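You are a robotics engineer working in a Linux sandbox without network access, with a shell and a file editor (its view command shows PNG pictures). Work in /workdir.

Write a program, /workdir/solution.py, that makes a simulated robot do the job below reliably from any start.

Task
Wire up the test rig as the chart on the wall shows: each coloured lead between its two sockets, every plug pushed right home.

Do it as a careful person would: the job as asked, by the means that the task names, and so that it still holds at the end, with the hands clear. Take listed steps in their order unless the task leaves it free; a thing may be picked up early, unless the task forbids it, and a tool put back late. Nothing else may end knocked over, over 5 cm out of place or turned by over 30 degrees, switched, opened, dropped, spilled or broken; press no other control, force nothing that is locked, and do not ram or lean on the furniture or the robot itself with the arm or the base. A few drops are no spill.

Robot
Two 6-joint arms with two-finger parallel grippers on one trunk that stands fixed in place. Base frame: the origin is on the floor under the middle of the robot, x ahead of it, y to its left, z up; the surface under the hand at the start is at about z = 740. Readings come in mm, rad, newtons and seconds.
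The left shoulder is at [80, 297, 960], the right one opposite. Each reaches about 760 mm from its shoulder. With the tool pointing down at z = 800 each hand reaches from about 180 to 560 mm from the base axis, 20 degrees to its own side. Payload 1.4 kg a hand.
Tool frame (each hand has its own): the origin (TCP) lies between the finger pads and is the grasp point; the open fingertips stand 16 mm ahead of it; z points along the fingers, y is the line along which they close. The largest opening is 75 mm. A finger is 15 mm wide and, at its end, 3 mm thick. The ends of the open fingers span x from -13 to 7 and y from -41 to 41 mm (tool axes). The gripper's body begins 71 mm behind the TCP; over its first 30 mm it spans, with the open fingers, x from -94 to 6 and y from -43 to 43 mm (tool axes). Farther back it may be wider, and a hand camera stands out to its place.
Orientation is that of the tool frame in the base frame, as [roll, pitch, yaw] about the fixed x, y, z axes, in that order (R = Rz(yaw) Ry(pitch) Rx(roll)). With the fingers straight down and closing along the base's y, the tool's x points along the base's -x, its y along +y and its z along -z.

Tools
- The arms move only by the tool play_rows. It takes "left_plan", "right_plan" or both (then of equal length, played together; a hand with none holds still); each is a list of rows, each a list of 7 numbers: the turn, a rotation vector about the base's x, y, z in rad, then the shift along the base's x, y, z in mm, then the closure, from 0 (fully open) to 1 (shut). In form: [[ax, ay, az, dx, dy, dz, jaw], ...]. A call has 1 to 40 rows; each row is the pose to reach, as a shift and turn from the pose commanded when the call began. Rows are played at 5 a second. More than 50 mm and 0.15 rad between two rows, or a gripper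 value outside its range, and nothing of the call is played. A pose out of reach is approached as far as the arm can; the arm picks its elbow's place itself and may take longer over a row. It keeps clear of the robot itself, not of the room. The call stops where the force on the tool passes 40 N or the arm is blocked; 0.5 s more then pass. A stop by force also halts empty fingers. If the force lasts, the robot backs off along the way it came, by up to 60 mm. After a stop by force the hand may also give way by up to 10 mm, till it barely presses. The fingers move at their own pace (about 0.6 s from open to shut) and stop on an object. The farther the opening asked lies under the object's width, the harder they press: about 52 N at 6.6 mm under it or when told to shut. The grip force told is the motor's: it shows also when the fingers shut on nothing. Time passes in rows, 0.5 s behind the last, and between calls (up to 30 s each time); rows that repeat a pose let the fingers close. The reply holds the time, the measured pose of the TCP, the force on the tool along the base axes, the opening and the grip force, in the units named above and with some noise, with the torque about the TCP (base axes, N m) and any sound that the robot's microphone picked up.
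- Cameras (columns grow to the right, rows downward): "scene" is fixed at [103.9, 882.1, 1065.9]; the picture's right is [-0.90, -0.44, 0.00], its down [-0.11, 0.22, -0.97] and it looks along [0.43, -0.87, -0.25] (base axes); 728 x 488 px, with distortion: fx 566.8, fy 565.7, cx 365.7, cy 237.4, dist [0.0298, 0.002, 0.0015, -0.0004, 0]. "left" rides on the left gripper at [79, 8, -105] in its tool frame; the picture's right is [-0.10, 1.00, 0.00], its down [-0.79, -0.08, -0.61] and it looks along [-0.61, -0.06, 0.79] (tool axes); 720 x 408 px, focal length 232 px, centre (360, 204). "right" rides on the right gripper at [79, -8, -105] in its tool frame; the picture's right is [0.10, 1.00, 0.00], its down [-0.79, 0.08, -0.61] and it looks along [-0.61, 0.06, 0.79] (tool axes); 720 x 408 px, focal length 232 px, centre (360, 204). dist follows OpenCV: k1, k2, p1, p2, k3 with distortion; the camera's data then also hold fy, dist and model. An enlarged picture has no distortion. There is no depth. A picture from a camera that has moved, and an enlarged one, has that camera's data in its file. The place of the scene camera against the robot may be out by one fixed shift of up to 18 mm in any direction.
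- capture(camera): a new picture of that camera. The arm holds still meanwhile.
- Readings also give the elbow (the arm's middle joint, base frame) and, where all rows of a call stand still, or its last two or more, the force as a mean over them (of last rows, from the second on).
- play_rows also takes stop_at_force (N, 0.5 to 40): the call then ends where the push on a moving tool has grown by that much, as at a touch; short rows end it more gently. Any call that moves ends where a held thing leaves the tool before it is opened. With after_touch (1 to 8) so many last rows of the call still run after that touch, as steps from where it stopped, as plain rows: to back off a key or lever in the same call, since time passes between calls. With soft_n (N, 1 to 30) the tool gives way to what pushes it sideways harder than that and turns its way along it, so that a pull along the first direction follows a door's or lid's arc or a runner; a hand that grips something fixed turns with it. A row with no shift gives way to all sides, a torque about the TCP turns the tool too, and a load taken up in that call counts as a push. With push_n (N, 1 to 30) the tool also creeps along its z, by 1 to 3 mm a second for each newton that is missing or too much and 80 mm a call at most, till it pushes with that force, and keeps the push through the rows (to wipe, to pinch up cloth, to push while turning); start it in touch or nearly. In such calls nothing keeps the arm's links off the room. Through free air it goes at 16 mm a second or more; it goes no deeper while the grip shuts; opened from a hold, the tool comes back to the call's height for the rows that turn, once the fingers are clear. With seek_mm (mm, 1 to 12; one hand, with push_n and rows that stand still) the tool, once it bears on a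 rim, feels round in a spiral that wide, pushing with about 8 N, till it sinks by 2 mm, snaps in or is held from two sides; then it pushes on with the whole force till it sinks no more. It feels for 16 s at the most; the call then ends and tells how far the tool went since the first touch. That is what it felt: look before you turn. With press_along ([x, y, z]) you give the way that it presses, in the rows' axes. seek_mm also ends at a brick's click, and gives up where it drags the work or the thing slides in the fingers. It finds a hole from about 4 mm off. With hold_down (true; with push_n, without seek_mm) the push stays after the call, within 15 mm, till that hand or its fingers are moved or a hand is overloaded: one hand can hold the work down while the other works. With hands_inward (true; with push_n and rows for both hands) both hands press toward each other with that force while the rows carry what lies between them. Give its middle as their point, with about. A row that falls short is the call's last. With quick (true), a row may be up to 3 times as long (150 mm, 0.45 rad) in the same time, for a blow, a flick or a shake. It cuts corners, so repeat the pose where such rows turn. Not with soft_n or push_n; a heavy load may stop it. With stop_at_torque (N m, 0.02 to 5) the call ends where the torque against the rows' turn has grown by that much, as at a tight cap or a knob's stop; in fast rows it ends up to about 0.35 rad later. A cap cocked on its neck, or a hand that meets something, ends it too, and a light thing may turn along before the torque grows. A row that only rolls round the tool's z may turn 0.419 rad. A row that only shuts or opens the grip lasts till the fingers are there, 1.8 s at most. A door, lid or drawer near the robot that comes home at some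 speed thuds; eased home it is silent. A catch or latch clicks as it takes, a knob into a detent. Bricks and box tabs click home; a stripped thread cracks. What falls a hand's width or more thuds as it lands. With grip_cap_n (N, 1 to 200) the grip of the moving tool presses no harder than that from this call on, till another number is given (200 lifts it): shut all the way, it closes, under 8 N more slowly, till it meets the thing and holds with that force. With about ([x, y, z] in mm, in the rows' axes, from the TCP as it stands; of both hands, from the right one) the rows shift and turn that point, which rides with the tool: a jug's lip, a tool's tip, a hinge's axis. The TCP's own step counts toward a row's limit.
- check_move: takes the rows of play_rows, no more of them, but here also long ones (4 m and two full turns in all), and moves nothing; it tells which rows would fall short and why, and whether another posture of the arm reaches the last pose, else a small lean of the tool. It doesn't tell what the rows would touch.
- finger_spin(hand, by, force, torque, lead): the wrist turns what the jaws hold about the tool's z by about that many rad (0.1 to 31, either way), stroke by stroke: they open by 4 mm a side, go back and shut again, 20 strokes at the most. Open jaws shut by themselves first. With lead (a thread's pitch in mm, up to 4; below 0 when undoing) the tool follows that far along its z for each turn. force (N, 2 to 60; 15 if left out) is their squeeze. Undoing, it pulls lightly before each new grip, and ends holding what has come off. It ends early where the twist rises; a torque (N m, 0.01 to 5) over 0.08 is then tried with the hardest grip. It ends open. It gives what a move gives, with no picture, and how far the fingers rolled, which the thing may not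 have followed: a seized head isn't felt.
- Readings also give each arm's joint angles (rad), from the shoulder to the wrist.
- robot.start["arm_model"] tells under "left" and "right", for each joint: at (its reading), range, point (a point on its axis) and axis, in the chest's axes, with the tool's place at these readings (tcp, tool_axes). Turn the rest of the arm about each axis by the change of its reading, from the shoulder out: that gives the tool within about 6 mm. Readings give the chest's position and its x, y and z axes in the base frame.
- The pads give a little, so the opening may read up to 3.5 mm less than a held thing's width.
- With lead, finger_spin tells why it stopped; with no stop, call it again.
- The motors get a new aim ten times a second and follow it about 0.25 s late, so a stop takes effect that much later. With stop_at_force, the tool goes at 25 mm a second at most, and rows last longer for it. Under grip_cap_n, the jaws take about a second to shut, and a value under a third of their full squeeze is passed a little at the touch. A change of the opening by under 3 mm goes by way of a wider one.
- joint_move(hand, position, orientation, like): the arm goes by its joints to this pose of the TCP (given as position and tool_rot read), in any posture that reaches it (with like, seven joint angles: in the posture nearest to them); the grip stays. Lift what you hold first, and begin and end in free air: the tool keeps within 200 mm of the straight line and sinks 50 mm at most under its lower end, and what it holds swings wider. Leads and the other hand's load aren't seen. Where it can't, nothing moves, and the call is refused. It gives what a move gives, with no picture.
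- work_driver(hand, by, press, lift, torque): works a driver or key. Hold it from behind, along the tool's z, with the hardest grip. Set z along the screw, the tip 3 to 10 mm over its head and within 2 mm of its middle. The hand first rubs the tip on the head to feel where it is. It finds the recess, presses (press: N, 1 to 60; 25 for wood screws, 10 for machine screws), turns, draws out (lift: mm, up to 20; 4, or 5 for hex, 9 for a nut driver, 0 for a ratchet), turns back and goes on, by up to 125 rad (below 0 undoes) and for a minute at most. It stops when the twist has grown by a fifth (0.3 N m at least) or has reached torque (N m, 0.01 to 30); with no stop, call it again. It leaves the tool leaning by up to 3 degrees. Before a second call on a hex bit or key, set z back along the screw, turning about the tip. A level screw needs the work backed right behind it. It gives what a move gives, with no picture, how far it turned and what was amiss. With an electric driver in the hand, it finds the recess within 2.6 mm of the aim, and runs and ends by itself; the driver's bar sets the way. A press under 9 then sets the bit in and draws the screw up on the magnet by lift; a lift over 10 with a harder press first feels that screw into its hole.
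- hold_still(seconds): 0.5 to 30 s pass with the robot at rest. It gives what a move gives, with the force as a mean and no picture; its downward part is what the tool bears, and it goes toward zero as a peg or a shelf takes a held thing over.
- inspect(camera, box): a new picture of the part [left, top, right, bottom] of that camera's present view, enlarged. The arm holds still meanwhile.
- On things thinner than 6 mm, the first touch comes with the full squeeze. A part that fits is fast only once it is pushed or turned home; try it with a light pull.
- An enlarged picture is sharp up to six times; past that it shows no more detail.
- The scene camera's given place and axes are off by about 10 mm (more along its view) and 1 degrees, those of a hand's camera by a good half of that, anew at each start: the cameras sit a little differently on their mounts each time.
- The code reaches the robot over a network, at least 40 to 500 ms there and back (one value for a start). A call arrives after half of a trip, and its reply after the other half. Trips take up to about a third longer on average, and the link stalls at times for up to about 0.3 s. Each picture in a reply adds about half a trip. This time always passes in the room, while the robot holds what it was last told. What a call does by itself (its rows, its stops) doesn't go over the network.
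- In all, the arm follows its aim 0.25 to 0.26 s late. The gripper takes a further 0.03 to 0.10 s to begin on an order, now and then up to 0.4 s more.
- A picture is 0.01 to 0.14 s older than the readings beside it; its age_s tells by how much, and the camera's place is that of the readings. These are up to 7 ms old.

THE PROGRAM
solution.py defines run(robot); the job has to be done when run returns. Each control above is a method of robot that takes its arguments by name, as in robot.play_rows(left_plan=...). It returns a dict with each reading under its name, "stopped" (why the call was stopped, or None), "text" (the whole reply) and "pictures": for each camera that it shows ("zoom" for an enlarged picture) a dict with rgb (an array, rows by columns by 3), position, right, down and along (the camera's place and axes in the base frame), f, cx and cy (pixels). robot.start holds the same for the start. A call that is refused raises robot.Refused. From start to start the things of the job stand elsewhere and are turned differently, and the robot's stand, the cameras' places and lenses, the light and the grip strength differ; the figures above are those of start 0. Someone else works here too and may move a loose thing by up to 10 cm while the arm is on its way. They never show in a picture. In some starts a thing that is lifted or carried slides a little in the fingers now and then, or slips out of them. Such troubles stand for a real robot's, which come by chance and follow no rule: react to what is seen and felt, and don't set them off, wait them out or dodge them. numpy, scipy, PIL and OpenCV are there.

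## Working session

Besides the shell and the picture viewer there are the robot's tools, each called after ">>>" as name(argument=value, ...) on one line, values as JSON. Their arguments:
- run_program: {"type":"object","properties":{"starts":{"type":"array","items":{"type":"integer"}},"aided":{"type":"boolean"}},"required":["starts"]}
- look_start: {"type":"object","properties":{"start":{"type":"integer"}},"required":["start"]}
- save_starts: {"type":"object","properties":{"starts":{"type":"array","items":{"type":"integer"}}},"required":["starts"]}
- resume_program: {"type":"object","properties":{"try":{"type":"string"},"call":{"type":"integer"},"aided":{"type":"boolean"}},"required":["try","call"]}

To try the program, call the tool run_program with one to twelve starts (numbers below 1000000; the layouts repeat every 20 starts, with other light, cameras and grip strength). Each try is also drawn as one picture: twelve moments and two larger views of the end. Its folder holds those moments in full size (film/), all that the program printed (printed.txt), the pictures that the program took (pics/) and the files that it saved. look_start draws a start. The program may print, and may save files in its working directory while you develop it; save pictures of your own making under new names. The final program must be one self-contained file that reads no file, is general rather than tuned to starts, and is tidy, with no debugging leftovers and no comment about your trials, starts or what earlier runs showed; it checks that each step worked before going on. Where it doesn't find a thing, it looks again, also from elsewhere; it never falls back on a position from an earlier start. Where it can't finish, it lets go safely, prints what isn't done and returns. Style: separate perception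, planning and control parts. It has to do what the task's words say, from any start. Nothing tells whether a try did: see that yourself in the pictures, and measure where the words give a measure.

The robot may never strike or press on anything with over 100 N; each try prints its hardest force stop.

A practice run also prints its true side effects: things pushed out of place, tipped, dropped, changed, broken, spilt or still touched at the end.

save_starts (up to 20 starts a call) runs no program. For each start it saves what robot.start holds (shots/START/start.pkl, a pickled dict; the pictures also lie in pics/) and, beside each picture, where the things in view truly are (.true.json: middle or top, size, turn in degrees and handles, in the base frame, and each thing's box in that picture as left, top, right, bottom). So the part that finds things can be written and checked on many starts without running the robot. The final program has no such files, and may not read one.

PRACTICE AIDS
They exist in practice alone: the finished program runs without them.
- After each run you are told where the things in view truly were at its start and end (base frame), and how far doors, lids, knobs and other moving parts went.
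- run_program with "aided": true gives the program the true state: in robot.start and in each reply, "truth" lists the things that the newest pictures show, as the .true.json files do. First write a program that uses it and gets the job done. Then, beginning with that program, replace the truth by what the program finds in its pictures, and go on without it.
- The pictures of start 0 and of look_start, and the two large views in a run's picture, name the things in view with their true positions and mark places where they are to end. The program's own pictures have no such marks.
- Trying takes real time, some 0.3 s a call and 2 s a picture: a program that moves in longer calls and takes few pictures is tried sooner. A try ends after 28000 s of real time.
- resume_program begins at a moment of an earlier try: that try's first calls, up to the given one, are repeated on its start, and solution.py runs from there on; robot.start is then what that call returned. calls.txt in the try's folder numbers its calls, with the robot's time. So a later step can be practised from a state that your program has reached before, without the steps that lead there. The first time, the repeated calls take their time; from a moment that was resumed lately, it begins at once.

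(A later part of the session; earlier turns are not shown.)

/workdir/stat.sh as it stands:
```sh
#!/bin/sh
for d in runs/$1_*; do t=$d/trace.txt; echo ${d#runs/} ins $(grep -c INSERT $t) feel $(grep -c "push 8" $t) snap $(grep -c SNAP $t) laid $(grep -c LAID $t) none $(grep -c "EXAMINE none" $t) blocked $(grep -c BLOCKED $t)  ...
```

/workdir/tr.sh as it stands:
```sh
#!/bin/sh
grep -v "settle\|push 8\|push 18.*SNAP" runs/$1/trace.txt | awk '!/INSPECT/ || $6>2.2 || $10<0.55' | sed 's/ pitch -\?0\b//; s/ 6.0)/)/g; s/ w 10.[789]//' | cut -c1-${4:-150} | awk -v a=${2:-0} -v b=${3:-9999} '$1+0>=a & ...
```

>>> run_program(starts=[53,54,55,56,57,58,59,60,66,71,68,62])

```text
start 53: the program ran to its end; ended at 1294 s after 605 calls; force stops 0; side effects: none; picture: runs/020_start53/film.png
truly, at the start (base frame, mm): green test lead middle [346.0, 424.0, 742.0]; green test plug middle [453.0, 389.0, 746.0], turned -119.0 degrees; green test plug middle [432.0, 352.0, 746.0], turned -119.0 degrees; red test lead middle [364.0, 283.0, 742.0]; red test plug middle [473.0, 307.0, 746.0], turned -89.0 degrees; red test plug middle [474.0, 265.0, 746.0], turned -89.0 degrees; white test lead middle [369.0, 181.0, 742.0]; white test plug middle [475.0, 218.0, 746.0], turned -82.0 degrees; white test plug middle [481.0, 176.0, 746.0], turned -82.0 degrees; black test lead middle [325.0, 94.0, 742.0]; black test plug middle [434.0, 117.0, 746.0], turned -89.0 degrees; black test plug middle [435.0, 75.0, 746.0], turned -89.0 degrees; orange test lead middle [330.0, -4.0, 742.0]; orange test plug middle [438.0, 26.0, 746.0], turned -85.0 degrees; orange test plug middle [441.0, -15.0, 746.0], turned -85.0 degrees; yellow test lead middle [310.0, -89.0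, 742.0]
truly, at the end (base frame, mm): green test lead middle [440.0, 90.0, 763.0]; green test plug middle [536.0, 188.0, 782.0], turned -90.0 degrees; green test plug middle [536.0, -8.0, 782.0], turned -90.0 degrees; red test lead middle [434.0, 331.0, 763.0]; red test plug middle [536.0, 410.0, 782.0], turned -90.0 degrees; red test plug middle [536.0, 252.0, 782.0], turned -90.0 degrees; white test lead middle [437.0, -149.0, 764.0]; white test plug middle [536.0, -196.0, 782.0], turned -90.0 degrees; white test plug middle [536.0, -102.0, 782.0], turned -90.0 degrees; black test lead middle [436.0, 331.0, 765.0]; black test plug middle [536.0, 284.0, 782.0], turned -90.0 degrees; black test plug middle [536.0, 378.0, 782.0], turned -90.0 degrees; orange test lead middle [440.0, 26.0, 762.0]; orange test plug middle [536.0, 123.0, 782.0], turned -88.0 degrees; orange test plug middle [536.0, -70.0, 782.0], turned -90.0 degrees; yellow test lead middle [443.0, 90.0, 766.0]
All leads are wired.

start 54: the program ran to its end; ended at 1365 s after 636 calls; force stops 0; side effects: none; picture: runs/020_start54/film.png
truly, at the start (base frame, mm): green test lead middle [287.0, 401.0, 742.0]; green test plug middle [397.0, 418.0, 746.0], turned -92.0 degrees; green test plug middle [396.0, 376.0, 746.0], turned -92.0 degrees; red test lead middle [373.0, 364.0, 743.0]; red test plug middle [484.0, 365.0, 746.0], turned -100.0 degrees; red test plug middle [477.0, 324.0, 746.0], turned -100.0 degrees; white test lead middle [391.0, 286.0, 742.0]; white test plug middle [500.0, 261.0, 746.0], turned -114.0 degrees; white test plug middle [483.0, 222.0, 746.0], turned -114.0 degrees; black test lead middle [329.0, 141.0, 742.0]; black test plug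 middle [436.0, 174.0, 746.0], turned -84.0 degrees; black test plug middle [440.0, 132.0, 746.0], turned -84.0 degrees; orange test lead middle [350.0, 44.0, 742.0]; orange test plug middle [460.0, 64.0, 746.0], turned -90.0 degrees; orange test plug middle [459.0, 22.0, 746.0], turned -90.0 degrees; yellow test lead middle [290.0, -62.0, 742.0]
truly, at the end (base frame, mm): green test lead middle [460.0, 173.0, 777.0]; green test plug middle [536.0, 42.0, 782.0], turned -91.0 degrees; green test plug middle [536.0, 238.0, 782.0], turned -90.0 degrees; red test lead middle [450.0, 345.0, 785.0]; red test plug middle [536.0, 459.0, 782.0], turned -88.0 degrees; red test plug middle [536.0, 302.0, 782.0], turned -90.0 degrees; white test lead middle [437.0, -100.0, 762.0]; white test plug middle [536.0, -146.0, 782.0], turned -91.0 degrees; white test plug middle [536.0, -52.0, 782.0], turned -89.0 degrees; black test lead middle [438.0, 378.0, 762.0]; black test plug middle [536.0, 334.0, 782.0], turned -90.0 degrees; black test plug middle [536.0, 428.0, 782.0], turned -90.0 degrees; orange test lead middle [440.0, 77.0, 763.0]; orange test plug middle [536.0, 174.0, 782.0], turned -90.0 degrees; orange test plug middle [536.0, -20.0, 782.0], turned -90.0 degrees; yellow test lead middle [433.0, 140.0, 760.0]
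the left arm does not reach MAGNET Y with this hold
All leads are wired.

start 55: the program ran to its end; ended at 1206 s after 619 calls; force stops 0; side effects: none; picture: runs/020_start55/film.png
truly, at the start (base frame, mm): green test lead middle [357.0, 425.0, 742.0]; green test plug middle [468.0, 408.0, 746.0], turned -110.0 degrees; green test plug middle [454.0, 368.0, 746.0], turned -110.0 degrees; red test lead middle [357.0, 315.0, 742.0]; red test plug middle [469.0, 322.0, 746.0], turned -97.0 degrees; red test plug middle [463.0, 281.0, 746.0], turned -97.0 degrees; white test lead middle [378.0, 220.0, 742.0]; white test plug middle [489.0, 209.0, 746.0], turned -106.0 degrees; white test plug middle [477.0, 168.0, 746.0], turned -106.0 degrees; black test lead middle [377.0, 104.0, 742.0]; black test plug middle [489.0, 107.0, 746.0], turned -99.0 degrees; black test plug middle [482.0, 65.0, 746.0], turned -99.0 degrees; orange test lead middle [368.0, -12.0, 744.0]; orange test plug middle [476.0, 21.0, 746.0], turned -83.0 degrees; orange test plug middle [478.0, -20.0, 746.0], turned -85.0 degrees; yellow test lead middle [320.0, -63.0, 743.0]
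truly, at the end (base frame, mm): green test lead middle [453.0, 90.0, 768.0]; green test plug middle [536.0, -8.0, 782.0], turned -90.0 degrees; green test plug middle [536.0, 188.0, 782.0], turned -90.0 degrees; red test lead middle [434.0, 331.0, 763.0]; red test plug middle [536.0, 410.0, 782.0], turned -90.0 degrees; red test plug middle [536.0, 252.0, 782.0], turned -91.0 degrees; white test lead middle [437.0, -150.0, 764.0]; white test plug middle [536.0, -196.0, 782.0], turned -90.0 degrees; white test plug middle [536.0, -102.0, 782.0], turned -90.0 degrees; black test lead middle [436.0, 330.0, 765.0]; black test plug middle [536.0, 284.0, 782.0], turned -90.0 degrees; black test plug middle [536.0, 378.0, 782.0], turned -90.0 degrees; orange test lead middle [454.0, 35.0, 768.0]; orange test plug middle [536.0, 124.0, 782.0], turned -90.0 degrees; orange test plug middle [536.0, -70.0, 782.0], turned -91.0 degrees; yellow test lead middle [454.0, 74.0, 769.0]
All leads are wired.

start 56: the program ran to its end; ended at 1219 s after 598 calls; force stops 0; side effects: none; picture: runs/020_start56/film.png
truly, at the start (base frame, mm): green test lead middle [346.0, 315.0, 742.0]; green test plug middle [445.0, 367.0, 746.0], turned -73.0 degrees; green test plug middle [458.0, 327.0, 746.0], turned -73.0 degrees; red test lead middle [372.0, 245.0, 742.0]; red test plug middle [482.0, 267.0, 746.0], turned -90.0 degrees; red test plug middle [482.0, 225.0, 746.0], turned -90.0 degrees; white test lead middle [342.0, 166.0, 744.0]; white test plug middle [459.0, 153.0, 746.0], turned -101.0 degrees; white test plug middle [437.0, 125.0, 746.0], turned -99.0 degrees; black test lead middle [339.0, 110.0, 742.0]; black test plug middle [439.0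, 67.0, 746.0], turned -124.0 degrees; black test plug middle [421.0, 30.0, 746.0], turned -125.0 degrees; orange test lead middle [383.0, -36.0, 742.0]; orange test plug middle [494.0, -24.0, 746.0], turned -94.0 degrees; orange test plug middle [491.0, -66.0, 746.0], turned -94.0 degrees; yellow test lead middle [389.0, -121.0, 742.0]
truly, at the end (base frame, mm): green test lead middle [440.0, 40.0, 763.0]; green test plug middle [536.0, 138.0, 782.0], turned -90.0 degrees; green test plug middle [536.0, -58.0, 782.0], turned -90.0 degrees; red test lead middle [434.0, 281.0, 763.0]; red test plug middle [536.0, 360.0, 782.0], turned -90.0 degrees; red test plug middle [536.0, 202.0, 782.0], turned -90.0 degrees; white test lead middle [437.0, -198.0, 763.0]; white test plug middle [536.0, -246.0, 782.0], turned -90.0 degrees; white test plug middle [536.0, -152.0, 782.0], turned -90.0 degrees; black test lead middle [437.0, 281.0, 764.0]; black test plug middle [536.0, 234.0, 782.0], turned -90.0 degrees; black test plug middle [536.0, 328.0, 782.0], turned -90.0 degrees; orange test lead middle [440.0, -24.0, 762.0]; orange test plug middle [536.0, 73.0, 782.0], turned -88.0 degrees; orange test plug middle [536.0, -120.0, 782.0], turned -90.0 degrees; yellow test lead middle [443.0, 41.0, 765.0]
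All leads are wired.

start 57: the program ran to its end; ended at 1946 s after 1096 calls; force stops 0; side effects: none; picture: runs/020_start57/film.png
truly, at the start (base frame, mm): green test lead middle [271.0, 380.0, 742.0]; green test plug middle [383.0, 381.0, 746.0], turned -100.0 degrees; green test plug middle [376.0, 340.0, 746.0], turned -100.0 degrees; red test lead middle [273.0, 255.0, 742.0]; red test plug middle [381.0, 286.0, 746.0], turned -85.0 degrees; red test plug middle [384.0, 244.0, 746.0], turned -85.0 degrees; white test lead middle [298.0, 162.0, 742.0]; white test plug middle [400.0, 207.0, 746.0], turned -73.0 degrees; white test plug middle [410.0, 168.0, 746.0], turned -78.0 degrees; black test lead middle [261.0, 82.0, 754.0]; black test plug middle [363.0, 111.0, 746.0], turned -179.0 degrees; black test plug middle [372.0, 85.0, 746.0], turned 156.0 degrees; orange test lead middle [312.0, 56.0, 743.0]; orange test plug middle [423.0, 52.0, 746.0], turned -103.0 degrees; orange test plug middle [415.0, 11.0, 746.0], turned -106.0 degrees; yellow test lead middle [258.0, -65.0, 742.0]
truly, at the end (base frame, mm): green test lead middle [383.0, 88.0, 764.0]; green test plug middle [486.0, -8.0, 782.0], turned -90.0 degrees; green test plug middle [238.0, 121.0, 746.0], turned 110.0 degrees; red test lead middle [384.0, 331.0, 763.0]; red test plug middle [486.0, 410.0, 782.0], turned -90.0 degrees; red test plug middle [486.0, 252.0, 782.0], turned -90.0 degrees; white test lead middle [387.0, -149.0, 764.0]; white test plug middle [486.0, -196.0, 782.0], turned -90.0 degrees; white test plug middle [486.0, -102.0, 782.0], turned -90.0 degrees; black test lead middle [330.0, 306.0, 753.0]; black test plug middle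 [486.0, 378.0, 782.0], turned -90.0 degrees; black test plug middle [242.0, 148.0, 746.0], turned 152.0 degrees; orange test lead middle [390.0, 27.0, 762.0]; orange test plug middle [486.0, 124.0, 782.0], turned -90.0 degrees; orange test plug middle [486.0, -70.0, 782.0], turned -90.0 degrees; yellow test lead middle [314.0, -195.0, 742.0]
on its way
the left arm was stopped on its way
the left arm was stopped on its way
the left arm was stopped on its way
the left arm was stopped on its way
the left arm was stopped on its way
the left arm was stopped on its way
the left arm was stopped on its way
the left arm was stopped on its way
the left arm was stopped on its way
the left arm was stopped on its way
the left arm was stopped on its way
the left arm was stopped on its way
the left arm was stopped on its way
the left arm was stopped on its way
the left arm was stopped on its way
the left arm was stopped on its way
the left arm was stopped on its way
the left arm was stopped on its way
the left arm was stopped on its way
the left arm was stopped on its way
the left arm was stopped on its way
the left arm was stopped on its way
the left arm was stopped on its way
the left arm was stopped on its way
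the left arm was stopped on its way
the left arm was stopped on its way
the left arm was stopped on its way
the left arm was stopped on its way
the left arm was stopped on its way
the left arm was stopped on its way
the left arm was stopped on its way
the left arm was stopped on its way
the left arm was stopped on its way
the left arm was stopped on its way
the left arm was stopped on its way
the left arm was stopped on its way
the left arm was stopped on its way
the left arm was stopped on its way
the left arm was stopped on its way
the left arm was stopped on its way
the left arm was stopped on its way
the left arm was stopped on its way
the left arm was stopped on its way
the left arm was stopped on its way
the left arm was stopped on its way
the left arm was stopped on its way
the left arm was stopped on its way
the left arm was stopped on its way
the left arm was stopped on its way
the left arm was stopped on its way
the left arm was stopped on its way
the left arm was stopped on its way
the left arm was stopped on its way
the left arm was stopped on its way
the left arm was stopped on its way
the left arm was stopped on its way
the left arm was stopped on its way
the left arm was stopped on its way
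the left arm was stopped on its way
the left arm was stopped on its way
the left arm was stopped on its way
the left arm was stopped on its way
Not done: no plug is home in SUPPLY +12V, SUPPLY 0V, DRIVER GND, DRIVER VIN, DRIVER M2, DRIVER M1, DRIVER RET, DRIVER OUT, MOTOR A, MOTOR B, END STOP C, END STOP NC, MAGNET X, MAGNET Y
the left arm was stopped on its way
the left arm was stopped on its way

start 58: the program ran to its end; ended at 1130 s after 641 calls; force stops 0; side effects: none; picture: runs/020_start58/film.png
truly, at the start (base frame, mm): green test lead middle [333.0, 255.0, 742.0]; green test plug middle [438.0, 300.0, 746.0], turned -72.0 degrees; green test plug middle [440.0, 267.0, 746.0], turned -72.0 degrees; red test lead middle [375.0, 165.0, 742.0]; red test plug middle [483.0, 196.0, 746.0], turned -83.0 degrees; red test plug middle [486.0, 158.0, 746.0], turned -86.0 degrees; white test lead middle [373.0, 64.0, 742.0]; white test plug middle [481.0, 94.0, 746.0], turned -86.0 degrees; white test plug middle [484.0, 52.0, 746.0], turned -86.0 degrees; black test lead middle [371.0, -9.0, 742.0]; black test plug middle [481.0, 15.0, 746.0], turned -88.0 degrees; black test plug middle [482.0, -27.0, 746.0], turned -88.0 degrees; orange test lead middle [365.0, -97.0, 742.0]; orange test plug middle [473.0, -67.0, 746.0], turned -84.0 degrees; orange test plug middle [477.0, -109.0, 746.0], turned -87.0 degrees; yellow test lead middle [308.0, -207.0, 743.0]
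truly, at the end (base frame, mm): green test lead middle [440.0, -10.0, 763.0]; green test plug middle [536.0, 88.0, 782.0], turned -90.0 degrees; green test plug middle [536.0, -108.0, 782.0], turned -91.0 degrees; red test lead middle [434.0, 231.0, 763.0]; red test plug middle [536.0, 310.0, 782.0], turned -90.0 degrees; red test plug middle [536.0, 152.0, 782.0], turned -90.0 degrees; white test lead middle [437.0, -243.0, 761.0]; white test plug middle [536.0, -296.0, 782.0], turned -90.0 degrees; white test plug middle [536.0, -202.0, 782.0], turned -90.0 degrees; black test lead middle [437.0, 231.0, 765.0]; black test plug middle [536.0, 184.0, 782.0], turned -90.0 degrees; black test plug middle [536.0, 278.0, 782.0], turned -90.0 degrees; orange test lead middle [440.0, -73.0, 762.0]; orange test plug middle [536.0, 24.0, 782.0], turned -90.0 degrees; orange test plug middle [536.0, -170.0, 782.0], turned -90.0 degrees; yellow test lead middle [453.0, -30.0, 774.0]
All leads are wired.

start 59: the program ran to its end; ended at 1583 s after 912 calls; force stops 0; side effects: lift green lead is still touched; picture: runs/020_start59/film.png
truly, at the start (base frame, mm): green test lead middle [315.0, 310.0, 744.0]; green test plug middle [385.0, 392.0, 746.0], turned -58.0 degrees; green test plug middle [418.0, 365.0, 746.0], turned -53.0 degrees; red test lead middle [327.0, 285.0, 745.0]; red test plug middle [429.0, 302.0, 746.0], turned -97.0 degrees; red test plug middle [444.0, 260.0, 746.0], turned -95.0 degrees; white test lead middle [311.0, 217.0, 742.0]; white test plug middle [423.0, 206.0, 746.0], turned -106.0 degrees; white test plug middle [411.0, 166.0, 746.0], turned -106.0 degrees; black test lead middle [335.0, 58.0, 743.0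]; black test plug middle [435.0, 112.0, 746.0], turned -73.0 degrees; black test plug middle [444.0, 71.0, 746.0], turned -73.0 degrees; orange test lead middle [318.0, 6.0, 743.0]; orange test plug middle [424.0, 35.0, 746.0], turned -83.0 degrees; orange test plug middle [430.0, -5.0, 746.0], turned -87.0 degrees; yellow test lead middle [250.0, -110.0, 742.0]
truly, at the end (base frame, mm): green test lead middle [321.0, 369.0, 925.0]; green test plug middle [322.0, 351.0, 860.0], turned -124.0 degrees; green test plug middle [331.0, 331.0, 871.0], turned 129.0 degrees; red test lead middle [411.0, 322.0, 822.0]; red test plug middle [486.0, 410.0, 782.0], turned 90.0 degrees; red test plug middle [485.0, 252.0, 783.0], turned 89.0 degrees; white test lead middle [387.0, -149.0, 764.0]; white test plug middle [486.0, -196.0, 782.0], turned -89.0 degrees; white test plug middle [486.0, -102.0, 782.0], turned -90.0 degrees; black test lead middle [443.0, 265.0, 789.0]; black test plug middle [486.0, 284.0, 782.0], turned -90.0 degrees; black test plug middle [483.0, 377.0, 782.0], turned -89.0 degrees; orange test lead middle [437.0, 75.0, 778.0]; orange test plug middle [485.0, 124.0, 782.0], turned -90.0 degrees; orange test plug middle [486.0, -69.0, 782.0], turned -92.0 degrees; yellow test lead middle [295.0, -199.0, 742.0]
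on its way
the left arm was stopped on its way
the left arm was stopped on its way
the left arm was stopped on its way
the left arm was stopped on its way
the left arm was stopped on its way
the left arm was stopped on its way
the left arm was stopped on its way
the left arm was stopped on its way
the left arm was stopped on its way
the left arm was stopped on its way
the left arm was stopped on its way
the left arm was stopped on its way
the left arm was stopped on its way
the left arm was stopped on its way
the left arm was stopped on its way
the left arm was stopped on its way
the left arm was stopped on its way
the left arm was stopped on its way
the left arm was stopped on its way
the left arm was stopped on its way
the left arm was stopped on its way
the left arm was stopped on its way
the left arm was stopped on its way
the left arm was stopped on its way
the left arm was stopped on its way
the left arm was stopped on its way
the left arm was stopped on its way
the left arm was stopped on its way
the left arm was stopped on its way
the left arm was stopped on its way
the left arm was stopped on its way
the left arm was stopped on its way
the left arm was stopped on its way
the left arm was stopped on its way
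the left arm was stopped on its way
the left arm was stopped on its way
the left arm was stopped on its way
the left arm was stopped on its way
the left arm was stopped on its way
the left arm was stopped on its way
the left arm was stopped on its way
the left arm was stopped on its way
the left arm was stopped on its way
the left arm was stopped on its way
the left arm was stopped on its way
the left arm was stopped on its way
the left arm was stopped on its way
the left arm was stopped on its way
the left arm was stopped on its way
the left arm was stopped on its way
the left arm was stopped on its way
the left arm was stopped on its way
the left arm was stopped on its way
the left arm was stopped on its way
the left arm was stopped on its way
the left arm was stopped on its way
the left arm was stopped on its way
the left arm was stopped on its way
the left arm was stopped on its way
the left arm was stopped on its way
the left arm was stopped on its way
the left arm was stopped on its way
Not done: no plug is home in SUPPLY +12V, SUPPLY 0V, DRIVER GND, DRIVER VIN, DRIVER M2, DRIVER M1, DRIVER RET, DRIVER OUT, MOTOR A, MOTOR B, END STOP C, END STOP NC, MAGNET X, MAGNET Y
the left arm was stopped on its way
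the left arm was stopped on its way

start 60: the program ran to its end; ended at 1093 s after 540 calls; force stops 0; side effects: none; picture: runs/020_start60/film.png
truly, at the start (base frame, mm): green test lead middle [389.0, 486.0, 742.0]; green test plug middle [492.0, 441.0, 746.0], turned -125.0 degrees; green test plug middle [468.0, 406.0, 746.0], turned -125.0 degrees; red test lead middle [312.0, 343.0, 742.0]; red test plug middle [424.0, 336.0, 746.0], turned -104.0 degrees; red test plug middle [413.0, 295.0, 746.0], turned -104.0 degrees; white test lead middle [384.0, 242.0, 742.0]; white test plug middle [495.0, 261.0, 746.0], turned -91.0 degrees; white test plug middle [494.0, 219.0, 746.0], turned -91.0 degrees; black test lead middle [372.0, 113.0, 742.0]; black test plug middle [472.0, 161.0, 746.0], turned -72.0 degrees; black test plug middle [485.0, 121.0, 746.0], turned -72.0 degrees; orange test lead middle [302.0, 56.0, 742.0]; orange test plug middle [408.0, 92.0, 746.0], turned -77.0 degrees; orange test plug middle [413.0, 55.0, 746.0], turned -82.0 degrees; yellow test lead middle [330.0, -2.0, 742.0]
truly, at the end (base frame, mm): green test lead middle [454.0, 140.0, 766.0]; green test plug middle [536.0, 42.0, 782.0], turned -90.0 degrees; green test plug middle [536.0, 238.0, 782.0], turned -90.0 degrees; red test lead middle [434.0, 380.0, 763.0]; red test plug middle [536.0, 460.0, 782.0], turned -90.0 degrees; red test plug middle [536.0, 302.0, 782.0], turned -91.0 degrees; white test lead middle [438.0, -99.0, 763.0]; white test plug middle [536.0, -146.0, 782.0], turned -91.0 degrees; white test plug middle [536.0, -52.0, 782.0], turned -90.0 degrees; black test lead middle [436.0, 380.0, 765.0]; black test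 plug middle [536.0, 334.0, 782.0], turned -90.0 degrees; black test plug middle [536.0, 428.0, 782.0], turned -90.0 degrees; orange test lead middle [440.0, 76.0, 762.0]; orange test plug middle [536.0, 174.0, 782.0], turned -90.0 degrees; orange test plug middle [536.0, -20.0, 782.0], turned -91.0 degrees; yellow test lead middle [441.0, 140.0, 771.0]
All leads are wired.

start 66: the program ran to its end; ended at 1122 s after 572 calls; force stops 0; side effects: none; picture: runs/020_start66/film.png
truly, at the start (base frame, mm): green test lead middle [368.0, 435.0, 742.0]; green test plug middle [478.0, 458.0, 746.0], turned -89.0 degrees; green test plug middle [479.0, 416.0, 746.0], turned -89.0 degrees; red test lead middle [378.0, 348.0, 742.0]; red test plug middle [487.0, 373.0, 746.0], turned -88.0 degrees; red test plug middle [489.0, 331.0, 746.0], turned -88.0 degrees; white test lead middle [362.0, 254.0, 742.0]; white test plug middle [474.0, 254.0, 746.0], turned -101.0 degrees; white test plug middle [467.0, 213.0, 746.0], turned -101.0 degrees; black test lead middle [392.0, 163.0, 743.0]; black test plug middle [503.0, 165.0, 746.0], turned -100.0 degrees; black test plug middle [495.0, 124.0, 746.0], turned -100.0 degrees; orange test lead middle [270.0, 142.0, 742.0]; orange test plug middle [382.0, 145.0, 746.0], turned -100.0 degrees; orange test plug middle [375.0, 103.0, 746.0], turned -100.0 degrees; yellow test lead middle [364.0, 7.0, 742.0]
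truly, at the end (base frame, mm): green test lead middle [455.0, 140.0, 766.0]; green test plug middle [536.0, 42.0, 782.0], turned -90.0 degrees; green test plug middle [536.0, 238.0, 782.0], turned -90.0 degrees; red test lead middle [434.0, 381.0, 763.0]; red test plug middle [536.0, 460.0, 782.0], turned -90.0 degrees; red test plug middle [536.0, 302.0, 782.0], turned -90.0 degrees; white test lead middle [438.0, -99.0, 762.0]; white test plug middle [536.0, -146.0, 782.0], turned -90.0 degrees; white test plug middle [536.0, -52.0, 782.0], turned -90.0 degrees; black test lead middle [440.0, 381.0, 764.0]; black test plug middle [536.0, 334.0, 782.0], turned -90.0 degrees; black test plug middle [536.0, 428.0, 782.0], turned -90.0 degrees; orange test lead middle [456.0, 76.0, 763.0]; orange test plug middle [536.0, -20.0, 782.0], turned -90.0 degrees; orange test plug middle [536.0, 174.0, 782.0], turned -89.0 degrees; yellow test lead middle [441.0, 140.0, 770.0]
All leads are wired.

start 71: the program ran to its end; ended at 983 s after 571 calls; force stops 0; side effects: none; picture: runs/020_start71/film.png
truly, at the start (base frame, mm): green test lead middle [344.0, 405.0, 742.0]; green test plug middle [456.0, 393.0, 746.0], turned -107.0 degrees; green test plug middle [444.0, 353.0, 746.0], turned -107.0 degrees; red test lead middle [310.0, 243.0, 742.0]; red test plug middle [422.0, 241.0, 746.0], turned -102.0 degrees; red test plug middle [414.0, 200.0, 746.0], turned -102.0 degrees; white test lead middle [282.0, 115.0, 742.0]; white test plug middle [388.0, 151.0, 746.0], turned -82.0 degrees; white test plug middle [394.0, 109.0, 746.0], turned -82.0 degrees; black test lead middle [339.0, 55.0, 742.0]; black test plug middle [450.0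, 68.0, 746.0], turned -94.0 degrees; black test plug middle [447.0, 26.0, 746.0], turned -94.0 degrees; orange test lead middle [265.0, 15.0, 742.0]; orange test plug middle [376.0, 3.0, 746.0], turned -107.0 degrees; orange test plug middle [364.0, -38.0, 746.0], turned -107.0 degrees; yellow test lead middle [316.0, -108.0, 742.0]
truly, at the end (base frame, mm): green test lead middle [390.0, 41.0, 763.0]; green test plug middle [486.0, 138.0, 782.0], turned -90.0 degrees; green test plug middle [486.0, -58.0, 782.0], turned -90.0 degrees; red test lead middle [384.0, 282.0, 763.0]; red test plug middle [486.0, 360.0, 782.0], turned -90.0 degrees; red test plug middle [486.0, 202.0, 782.0], turned -91.0 degrees; white test lead middle [387.0, -199.0, 764.0]; white test plug middle [486.0, -246.0, 782.0], turned -90.0 degrees; white test plug middle [486.0, -152.0, 782.0], turned -90.0 degrees; black test lead middle [386.0, 281.0, 765.0]; black test plug middle [486.0, 234.0, 782.0], turned -90.0 degrees; black test plug middle [486.0, 328.0, 782.0], turned -90.0 degrees; orange test lead middle [390.0, -24.0, 762.0]; orange test plug middle [486.0, 73.0, 782.0], turned -89.0 degrees; orange test plug middle [486.0, -120.0, 782.0], turned -90.0 degrees; yellow test lead middle [393.0, 40.0, 765.0]
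All leads are wired.

start 68: the program ran to its end; ended at 1373 s after 630 calls; force stops 0; side effects: none; picture: runs/020_start68/film.png
truly, at the start (base frame, mm): green test lead middle [330.0, 414.0, 742.0]; green test plug middle [438.0, 387.0, 746.0], turned -115.0 degrees; green test plug middle [421.0, 349.0, 746.0], turned -115.0 degrees; red test lead middle [377.0, 311.0, 742.0]; red test plug middle [488.0, 302.0, 746.0], turned -105.0 degrees; red test plug middle [477.0, 262.0, 746.0], turned -105.0 degrees; white test lead middle [356.0, 202.0, 742.0]; white test plug middle [468.0, 204.0, 746.0], turned -100.0 degrees; white test plug middle [460.0, 163.0, 746.0], turned -100.0 degrees; black test lead middle [315.0, 123.0, 742.0]; black test plug middle [427.0, 119.0, 746.0], turned -103.0 degrees; black test plug middle [417.0, 78.0, 746.0], turned -103.0 degrees; orange test lead middle [365.0, 5.0, 742.0]; orange test plug middle [474.0, 31.0, 746.0], turned -87.0 degrees; orange test plug middle [476.0, -11.0, 746.0], turned -87.0 degrees; yellow test lead middle [379.0, -64.0, 742.0]
truly, at the end (base frame, mm): green test lead middle [448.0, 93.0, 768.0]; green test plug middle [536.0, -8.0, 782.0], turned -91.0 degrees; green test plug middle [536.0, 188.0, 782.0], turned -90.0 degrees; red test lead middle [434.0, 331.0, 763.0]; red test plug middle [536.0, 410.0, 782.0], turned -90.0 degrees; red test plug middle [536.0, 252.0, 782.0], turned -91.0 degrees; white test lead middle [437.0, -150.0, 764.0]; white test plug middle [536.0, -196.0, 782.0], turned -90.0 degrees; white test plug middle [536.0, -102.0, 782.0], turned -90.0 degrees; black test lead middle [436.0, 331.0, 765.0]; black test plug middle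 [536.0, 284.0, 782.0], turned -90.0 degrees; black test plug middle [536.0, 378.0, 782.0], turned -90.0 degrees; orange test lead middle [439.0, 27.0, 765.0]; orange test plug middle [536.0, 124.0, 782.0], turned -90.0 degrees; orange test plug middle [536.0, -70.0, 782.0], turned -90.0 degrees; yellow test lead middle [434.0, 79.0, 762.0]
All leads are wired.

start 62: the program ran to its end; ended at 1064 s after 594 calls; force stops 0; side effects: none; picture: runs/020_start62/film.png
truly, at the start (base frame, mm): green test lead middle [310.0, 387.0, 742.0]; green test plug middle [421.0, 398.0, 746.0], turned -95.0 degrees; green test plug middle [417.0, 357.0, 746.0], turned -95.0 degrees; red test lead middle [324.0, 272.0, 744.0]; red test plug middle [429.0, 315.0, 746.0], turned -80.0 degrees; red test plug middle [434.0, 271.0, 746.0], turned -77.0 degrees; white test lead middle [381.0, 234.0, 742.0]; white test plug middle [494.0, 225.0, 746.0], turned -102.0 degrees; white test plug middle [480.0, 186.0, 746.0], turned -108.0 degrees; black test lead middle [347.0, 117.0, 742.0]; black test plug middle [457.0, 136.0, 746.0], turned -91.0 degrees; black test plug middle [456.0, 94.0, 746.0], turned -91.0 degrees; orange test lead middle [309.0, 33.0, 742.0]; orange test plug middle [421.0, 27.0, 746.0], turned -104.0 degrees; orange test plug middle [411.0, -14.0, 746.0], turned -104.0 degrees; yellow test lead middle [303.0, -62.0, 742.0]
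truly, at the end (base frame, mm): green test lead middle [440.0, 90.0, 763.0]; green test plug middle [536.0, 188.0, 782.0], turned -90.0 degrees; green test plug middle [536.0, -8.0, 782.0], turned -90.0 degrees; red test lead middle [434.0, 331.0, 763.0]; red test plug middle [536.0, 410.0, 782.0], turned -90.0 degrees; red test plug middle [536.0, 252.0, 782.0], turned -90.0 degrees; white test lead middle [437.0, -149.0, 764.0]; white test plug middle [536.0, -196.0, 782.0], turned -90.0 degrees; white test plug middle [536.0, -102.0, 782.0], turned -90.0 degrees; black test lead middle [437.0, 331.0, 765.0]; black test plug middle [536.0, 284.0, 782.0], turned -90.0 degrees; black test plug middle [536.0, 378.0, 782.0], turned -90.0 degrees; orange test lead middle [440.0, 27.0, 762.0]; orange test plug middle [536.0, 124.0, 782.0], turned -89.0 degrees; orange test plug middle [536.0, -70.0, 782.0], turned -91.0 degrees; yellow test lead middle [442.0, 90.0, 765.0]
All leads are wired.
```

```bash
cd /workdir; ./stat.sh 020 | cut -c1-170; ./tr.sh 020_start57 0 9999 130 | grep -v "INSERT" | uniq -f2 | head -90
```

```text
020_start53 ins 14 feel 15 snap 14 laid 6 none 0 blocked 1 pinch 0 trouble 0 maxgap 0.8 minq 0.70 minshare 0.84 605 1294s END real 2048
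020_start54 ins 14 feel 16 snap 14 laid 9 none 1 blocked 0 pinch 0 trouble 1 maxgap 0.5 minq 0.63 minshare 0.88 636 1364s END real 2203
020_start55 ins 14 feel 15 snap 14 laid 8 none 0 blocked 0 pinch 0 trouble 0 maxgap 1.0 minq 0.68 minshare 0.88 619 1206s END real 2083
020_start56 ins 14 feel 15 snap 14 laid 6 none 0 blocked 0 pinch 0 trouble 1 maxgap 8.0 minq 0.67 minshare 0.77 598 1218s END real 1980
020_start57 ins 8 feel 8 snap 8 laid 7 none 10 blocked 14 pinch 0 trouble 486 maxgap minq minshare 0.87 1096 1946s END real 2693
020_start58 ins 14 feel 21 snap 14 laid 7 none 1 blocked 0 pinch 0 trouble 1 maxgap 5.8 minq 0.62 minshare 0.67 641 1130s END real 2082
020_start59 ins 10 feel 10 snap 9 laid 7 none 12 blocked 3 pinch 3 trouble 443 maxgap minq minshare 0.87 912 1583s END real 2916
020_start60 ins 14 feel 16 snap 14 laid 4 none 0 blocked 0 pinch 0 trouble 0 maxgap 0.2 minq 0.67 minshare 0.76 540 1092s END real 1881
020_start62 ins 14 feel 15 snap 14 laid 6 none 1 blocked 1 pinch 0 trouble 0 maxgap 1.0 minq 0.68 minshare 0.83 594 1064s END real 1952
020_start66 ins 14 feel 15 snap 14 laid 4 none 1 blocked 1 pinch 0 trouble 0 maxgap 1.2 minq 0.57 minshare 0.93 572 1122s END real 1930
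020_start68 ins 14 feel 15 snap 14 laid 8 none 0 blocked 0 pinch 0 trouble 0 maxgap 1.0 minq 0.72 minshare 0.84 630 1373s END real 2147
020_start71 ins 14 feel 15 snap 14 laid 6 none 0 blocked 0 pinch 0 trouble 0 maxgap 0.5 minq 0.64 minshare 0.75 571 983s END real 1798
28 53s RIG [499.2 181.3 737.3  -0.4] [492.2 180.8 738.   -0.6]
30 61s PLAN 13.7 {'yellow': -435, 'blue': -510}white {'green': 0}red black orange green yellow blue {'gre': [194, 148], 'red': [52
42 85s PICK right blue (-45 -316) yaw 12 share 0.94 held [0.9 0.  0.1] aside 1.0 hand -2.2
48 97s  LAID (-100 -531) yaw -25
63 125s PICK right blue (-52 -279) yaw 34 share 0.98 held [0.4 0.2 0.1] aside 1.0 hand -0.1
69 138s  LAID (-80 -489) yaw -25
83 162s PICK right yellow (-140 -297) yaw -12 share 0.98 held [ 1.4 -0.3  0.1] aside -0.5 hand -1.8
89 174s  LAID (-80 -446) yaw -25
104 201s PICK right yellow (-121 -262) yaw 45 share 1.00 held [0.1 0.1 0.1] aside 0.0 hand -2.4
110 214s  LAID (-80 -414) yaw -25
126 245s PICK left white (-90 -21) yaw 12 share 0.97 held [0.1 1.9 0.2] aside -1.0 hand 0.6
157 317s PICK right white (-105 -11) yaw 62 share 0.99 held [ 1.7 -0.7  0.6] w 11.1 aside 8.5 hand -11.5
172 352s PLAN 4.6 {'black': 275}orange green red black blue yellow {'gre': [194, 152], 'red': [56, 98], 'bla': [-96, 386], 'ora': 
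178 361s EXAMINE none black (-108 386) yaw -82 ['(-126 -96) yaw 23 pitch 0']
195 392s BLOCKED black (-128 -105) yaw 2 share 0.64 w 23.7 aside 0.0 hand 0.7
205 411s DRAWN black (-128 -105) yaw 2
223 444s BLOCKED black (-122 -150) yaw -3 share 0.77 w 24.4 aside 1.5 hand 0.6
234 466s DRAWN black (-122 -150) yaw -3
252 503s BLOCKED black (-127 -179) yaw 10 share 0.83 w 24.1 aside 0.0 hand 0.9
253 505s STOP ['next_lead', 'draw_out'] time_s: 504.9
left_position: [305.9, 2.6, 819.0]
left_tool_rot: [3.082, 0.566, -3.053]
left_contact_force: [0.
253 505s TROUBLE the left arm was stopped on its way
269 532s BLOCKED black (-124 -197) yaw -2 share 0.77 w 24.4 aside 2.0 hand -1.4
271 542s STOP ['next_lead', 'draw_out'] time_s: 541.6
left_position: [323.1, 500.5, 971.3]
left_tool_rot: [3.112, 0.252, 3.082]
left_contact_force: [-
271 542s TROUBLE the right arm was stopped on its way
290 582s BLOCKED black (-124 -196) yaw -1 share 0.78 w 24.1 aside 2.5 hand -1.2
292 591s STOP ['next_lead', 'draw_out'] time_s: 590.8
left_position: [323.3, 499.2, 971.1]
left_tool_rot: [3.115, 0.255, 3.089]
left_contact_force: [-
292 591s TROUBLE the right arm was stopped on its way
310 628s BLOCKED black (-124 -179) yaw 8 share 0.84 w 23.7 aside 0.0 hand 1.8
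323 655s DRAWN black (-124 -179) yaw 8
342 692s BLOCKED black (-133 -129) yaw 23 share 0.91 w 23.7 aside 1.0 hand -0.7
343 694s STOP ['next_lead', 'draw_out'] time_s: 694.0
left_position: [303.9, 36.9, 819.2]
left_tool_rot: [3.076, 0.576, -2.84]
left_contact_force: [1.
343 694s TROUBLE the left arm was stopped on its way
359 722s BLOCKED black (-133 -129) yaw 22 share 0.86 w 24.1 aside 1.0 hand -1.2
360 724s STOP ['next_lead', 'draw_out'] time_s: 724.3
left_position: [305.6, 38.1, 818.3]
left_tool_rot: [3.077, 0.576, -2.847]
left_contact_force: [0
360 724s TROUBLE the left arm was stopped on its way
377 755s BLOCKED black (-133 -128) yaw 23 share 0.85 w 24.1 aside 0.5 hand -0.5
388 777s DRAWN black (-133 -128) yaw 23
404 808s PICK left black (-149 -92) yaw 21 share 0.87 held [-0.2 -0.5 -0.3] aside 0.5 hand -1.0
410 820s  LAID (-100 296) yaw 25
414 828s EXAMINE none black (-94 -52) yaw -60 ['(-100 300) yaw 68 pitch 0']
440 886s BLOCKED orange (-96 -172) yaw -81 share 0.83 w 24.4 aside 0.5 hand 2.5
452 910s DRAWN orange (-96 -172) yaw -81
464 932s PICK left orange (-115 -174) yaw -80 share 1.00 held [ 2.3 -1.1 -0.4] aside 0.5 hand -0.0
491 989s PICK left orange (-28 -205) yaw 1 share 1.00 held [ 0.4 -1.2 -0.1] aside 1.0 hand -2.6
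504 1015s PLAN 5.0 {'green': 5}red black green yellow blue {'gre': [150, 194], 'red': [56, 98], 'bla': [248, -110], 'yel': [-410, 
517 1040s PICK left green (-124 153) yaw -10 share 0.95 held [ 1.  -0.4  0.1] aside -0.5 hand -0.4
523 1052s  LAID (-100 -16) yaw -25
537 1077s PICK left green (-109 190) yaw 41 share 0.96 held [ 1.  -0.3 -0.3] aside 0.5 hand 1.6
543 1089s  LAID (-100 16) yaw -25
557 1112s PICK left red (-119 97) yaw 5 share 0.96 held [-3.   1.2 -0.6] aside 0.5 hand -0.9
581 1158s PICK left red (-102 53) yaw -52 share 0.96 held [ 1.2 -0.7 -0.4] aside 0.0 hand 1.4
594 1185s PLAN 1.4 black green yellow blue {'gre': [-10, 16], 'bla': [212, -26], 'yel': [-410, -438], 'blu': [-490, -528]}
606 1206s PICK left black (-132 211) yaw 42 share 0.94 held [-1.   1.1 -0.4] aside 0.0 hand -1.1
633 1259s BLOCKED black (-126 -22) yaw -63 share 0.85 w 24.1 aside -1.0 hand 1.0
646 1286s DRAWN black (-126 -22) yaw -63
664 1322s BLOCKED black (-168 -41) yaw -76 share 0.96 w 23.7 aside 0.0 hand 3.6
674 1340s DRAWN black (-168 -41) yaw -76
676 1345s EXAMINE none black (-168 -40) yaw -75 []
695 1379s BLOCKED black (-218 -52) yaw -101 share 0.74 w 23.7 aside 1.0 hand 1.8
705 1398s DRAWN black (-218 -52) yaw -101
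707 1403s EXAMINE none black (-216 -52) yaw -98 []
729 1445s BLOCKED black (-103 380) yaw 1 share 0.44 w 0.0 aside 3.5 hand -2.5
735 1456s EXAMINE none black (-136 400) yaw 23 ['(-76 390) yaw -105 pitch 0']
741 1464s EXAMINE none black (-76 390) yaw -105 []
747 1480s EXAMINE none black (-92 414) yaw -180 ['(-18 392) yaw -90 pitch 0']
753 1488s EXAMINE none black (-18 392) yaw -90 []
763 1505s EXAMINE none black (-108 386) yaw -82 []
765 1512s PLAN 1.4 green yellow blue {'gre': [16], 'yel': [-410, -438], 'blu': [-490, -532]}
778 1536s PICK left green (-94 17) yaw -40 share 0.97 held [ 1.9 -0.3  0.3] aside -1.0 hand 1.4
812 1608s STOP ['next_lead', 'pick'] time_s: 1608.5
left_position: [227.8, 116.4, 841.3]
left_tool_rot: [3.099, 0.703, -2.894]
left_contact_force: 
812 1608s TROUBLE the left arm was stopped on its way
819 1620s STOP ['next_lead', 'pick'] time_s: 1619.8
```

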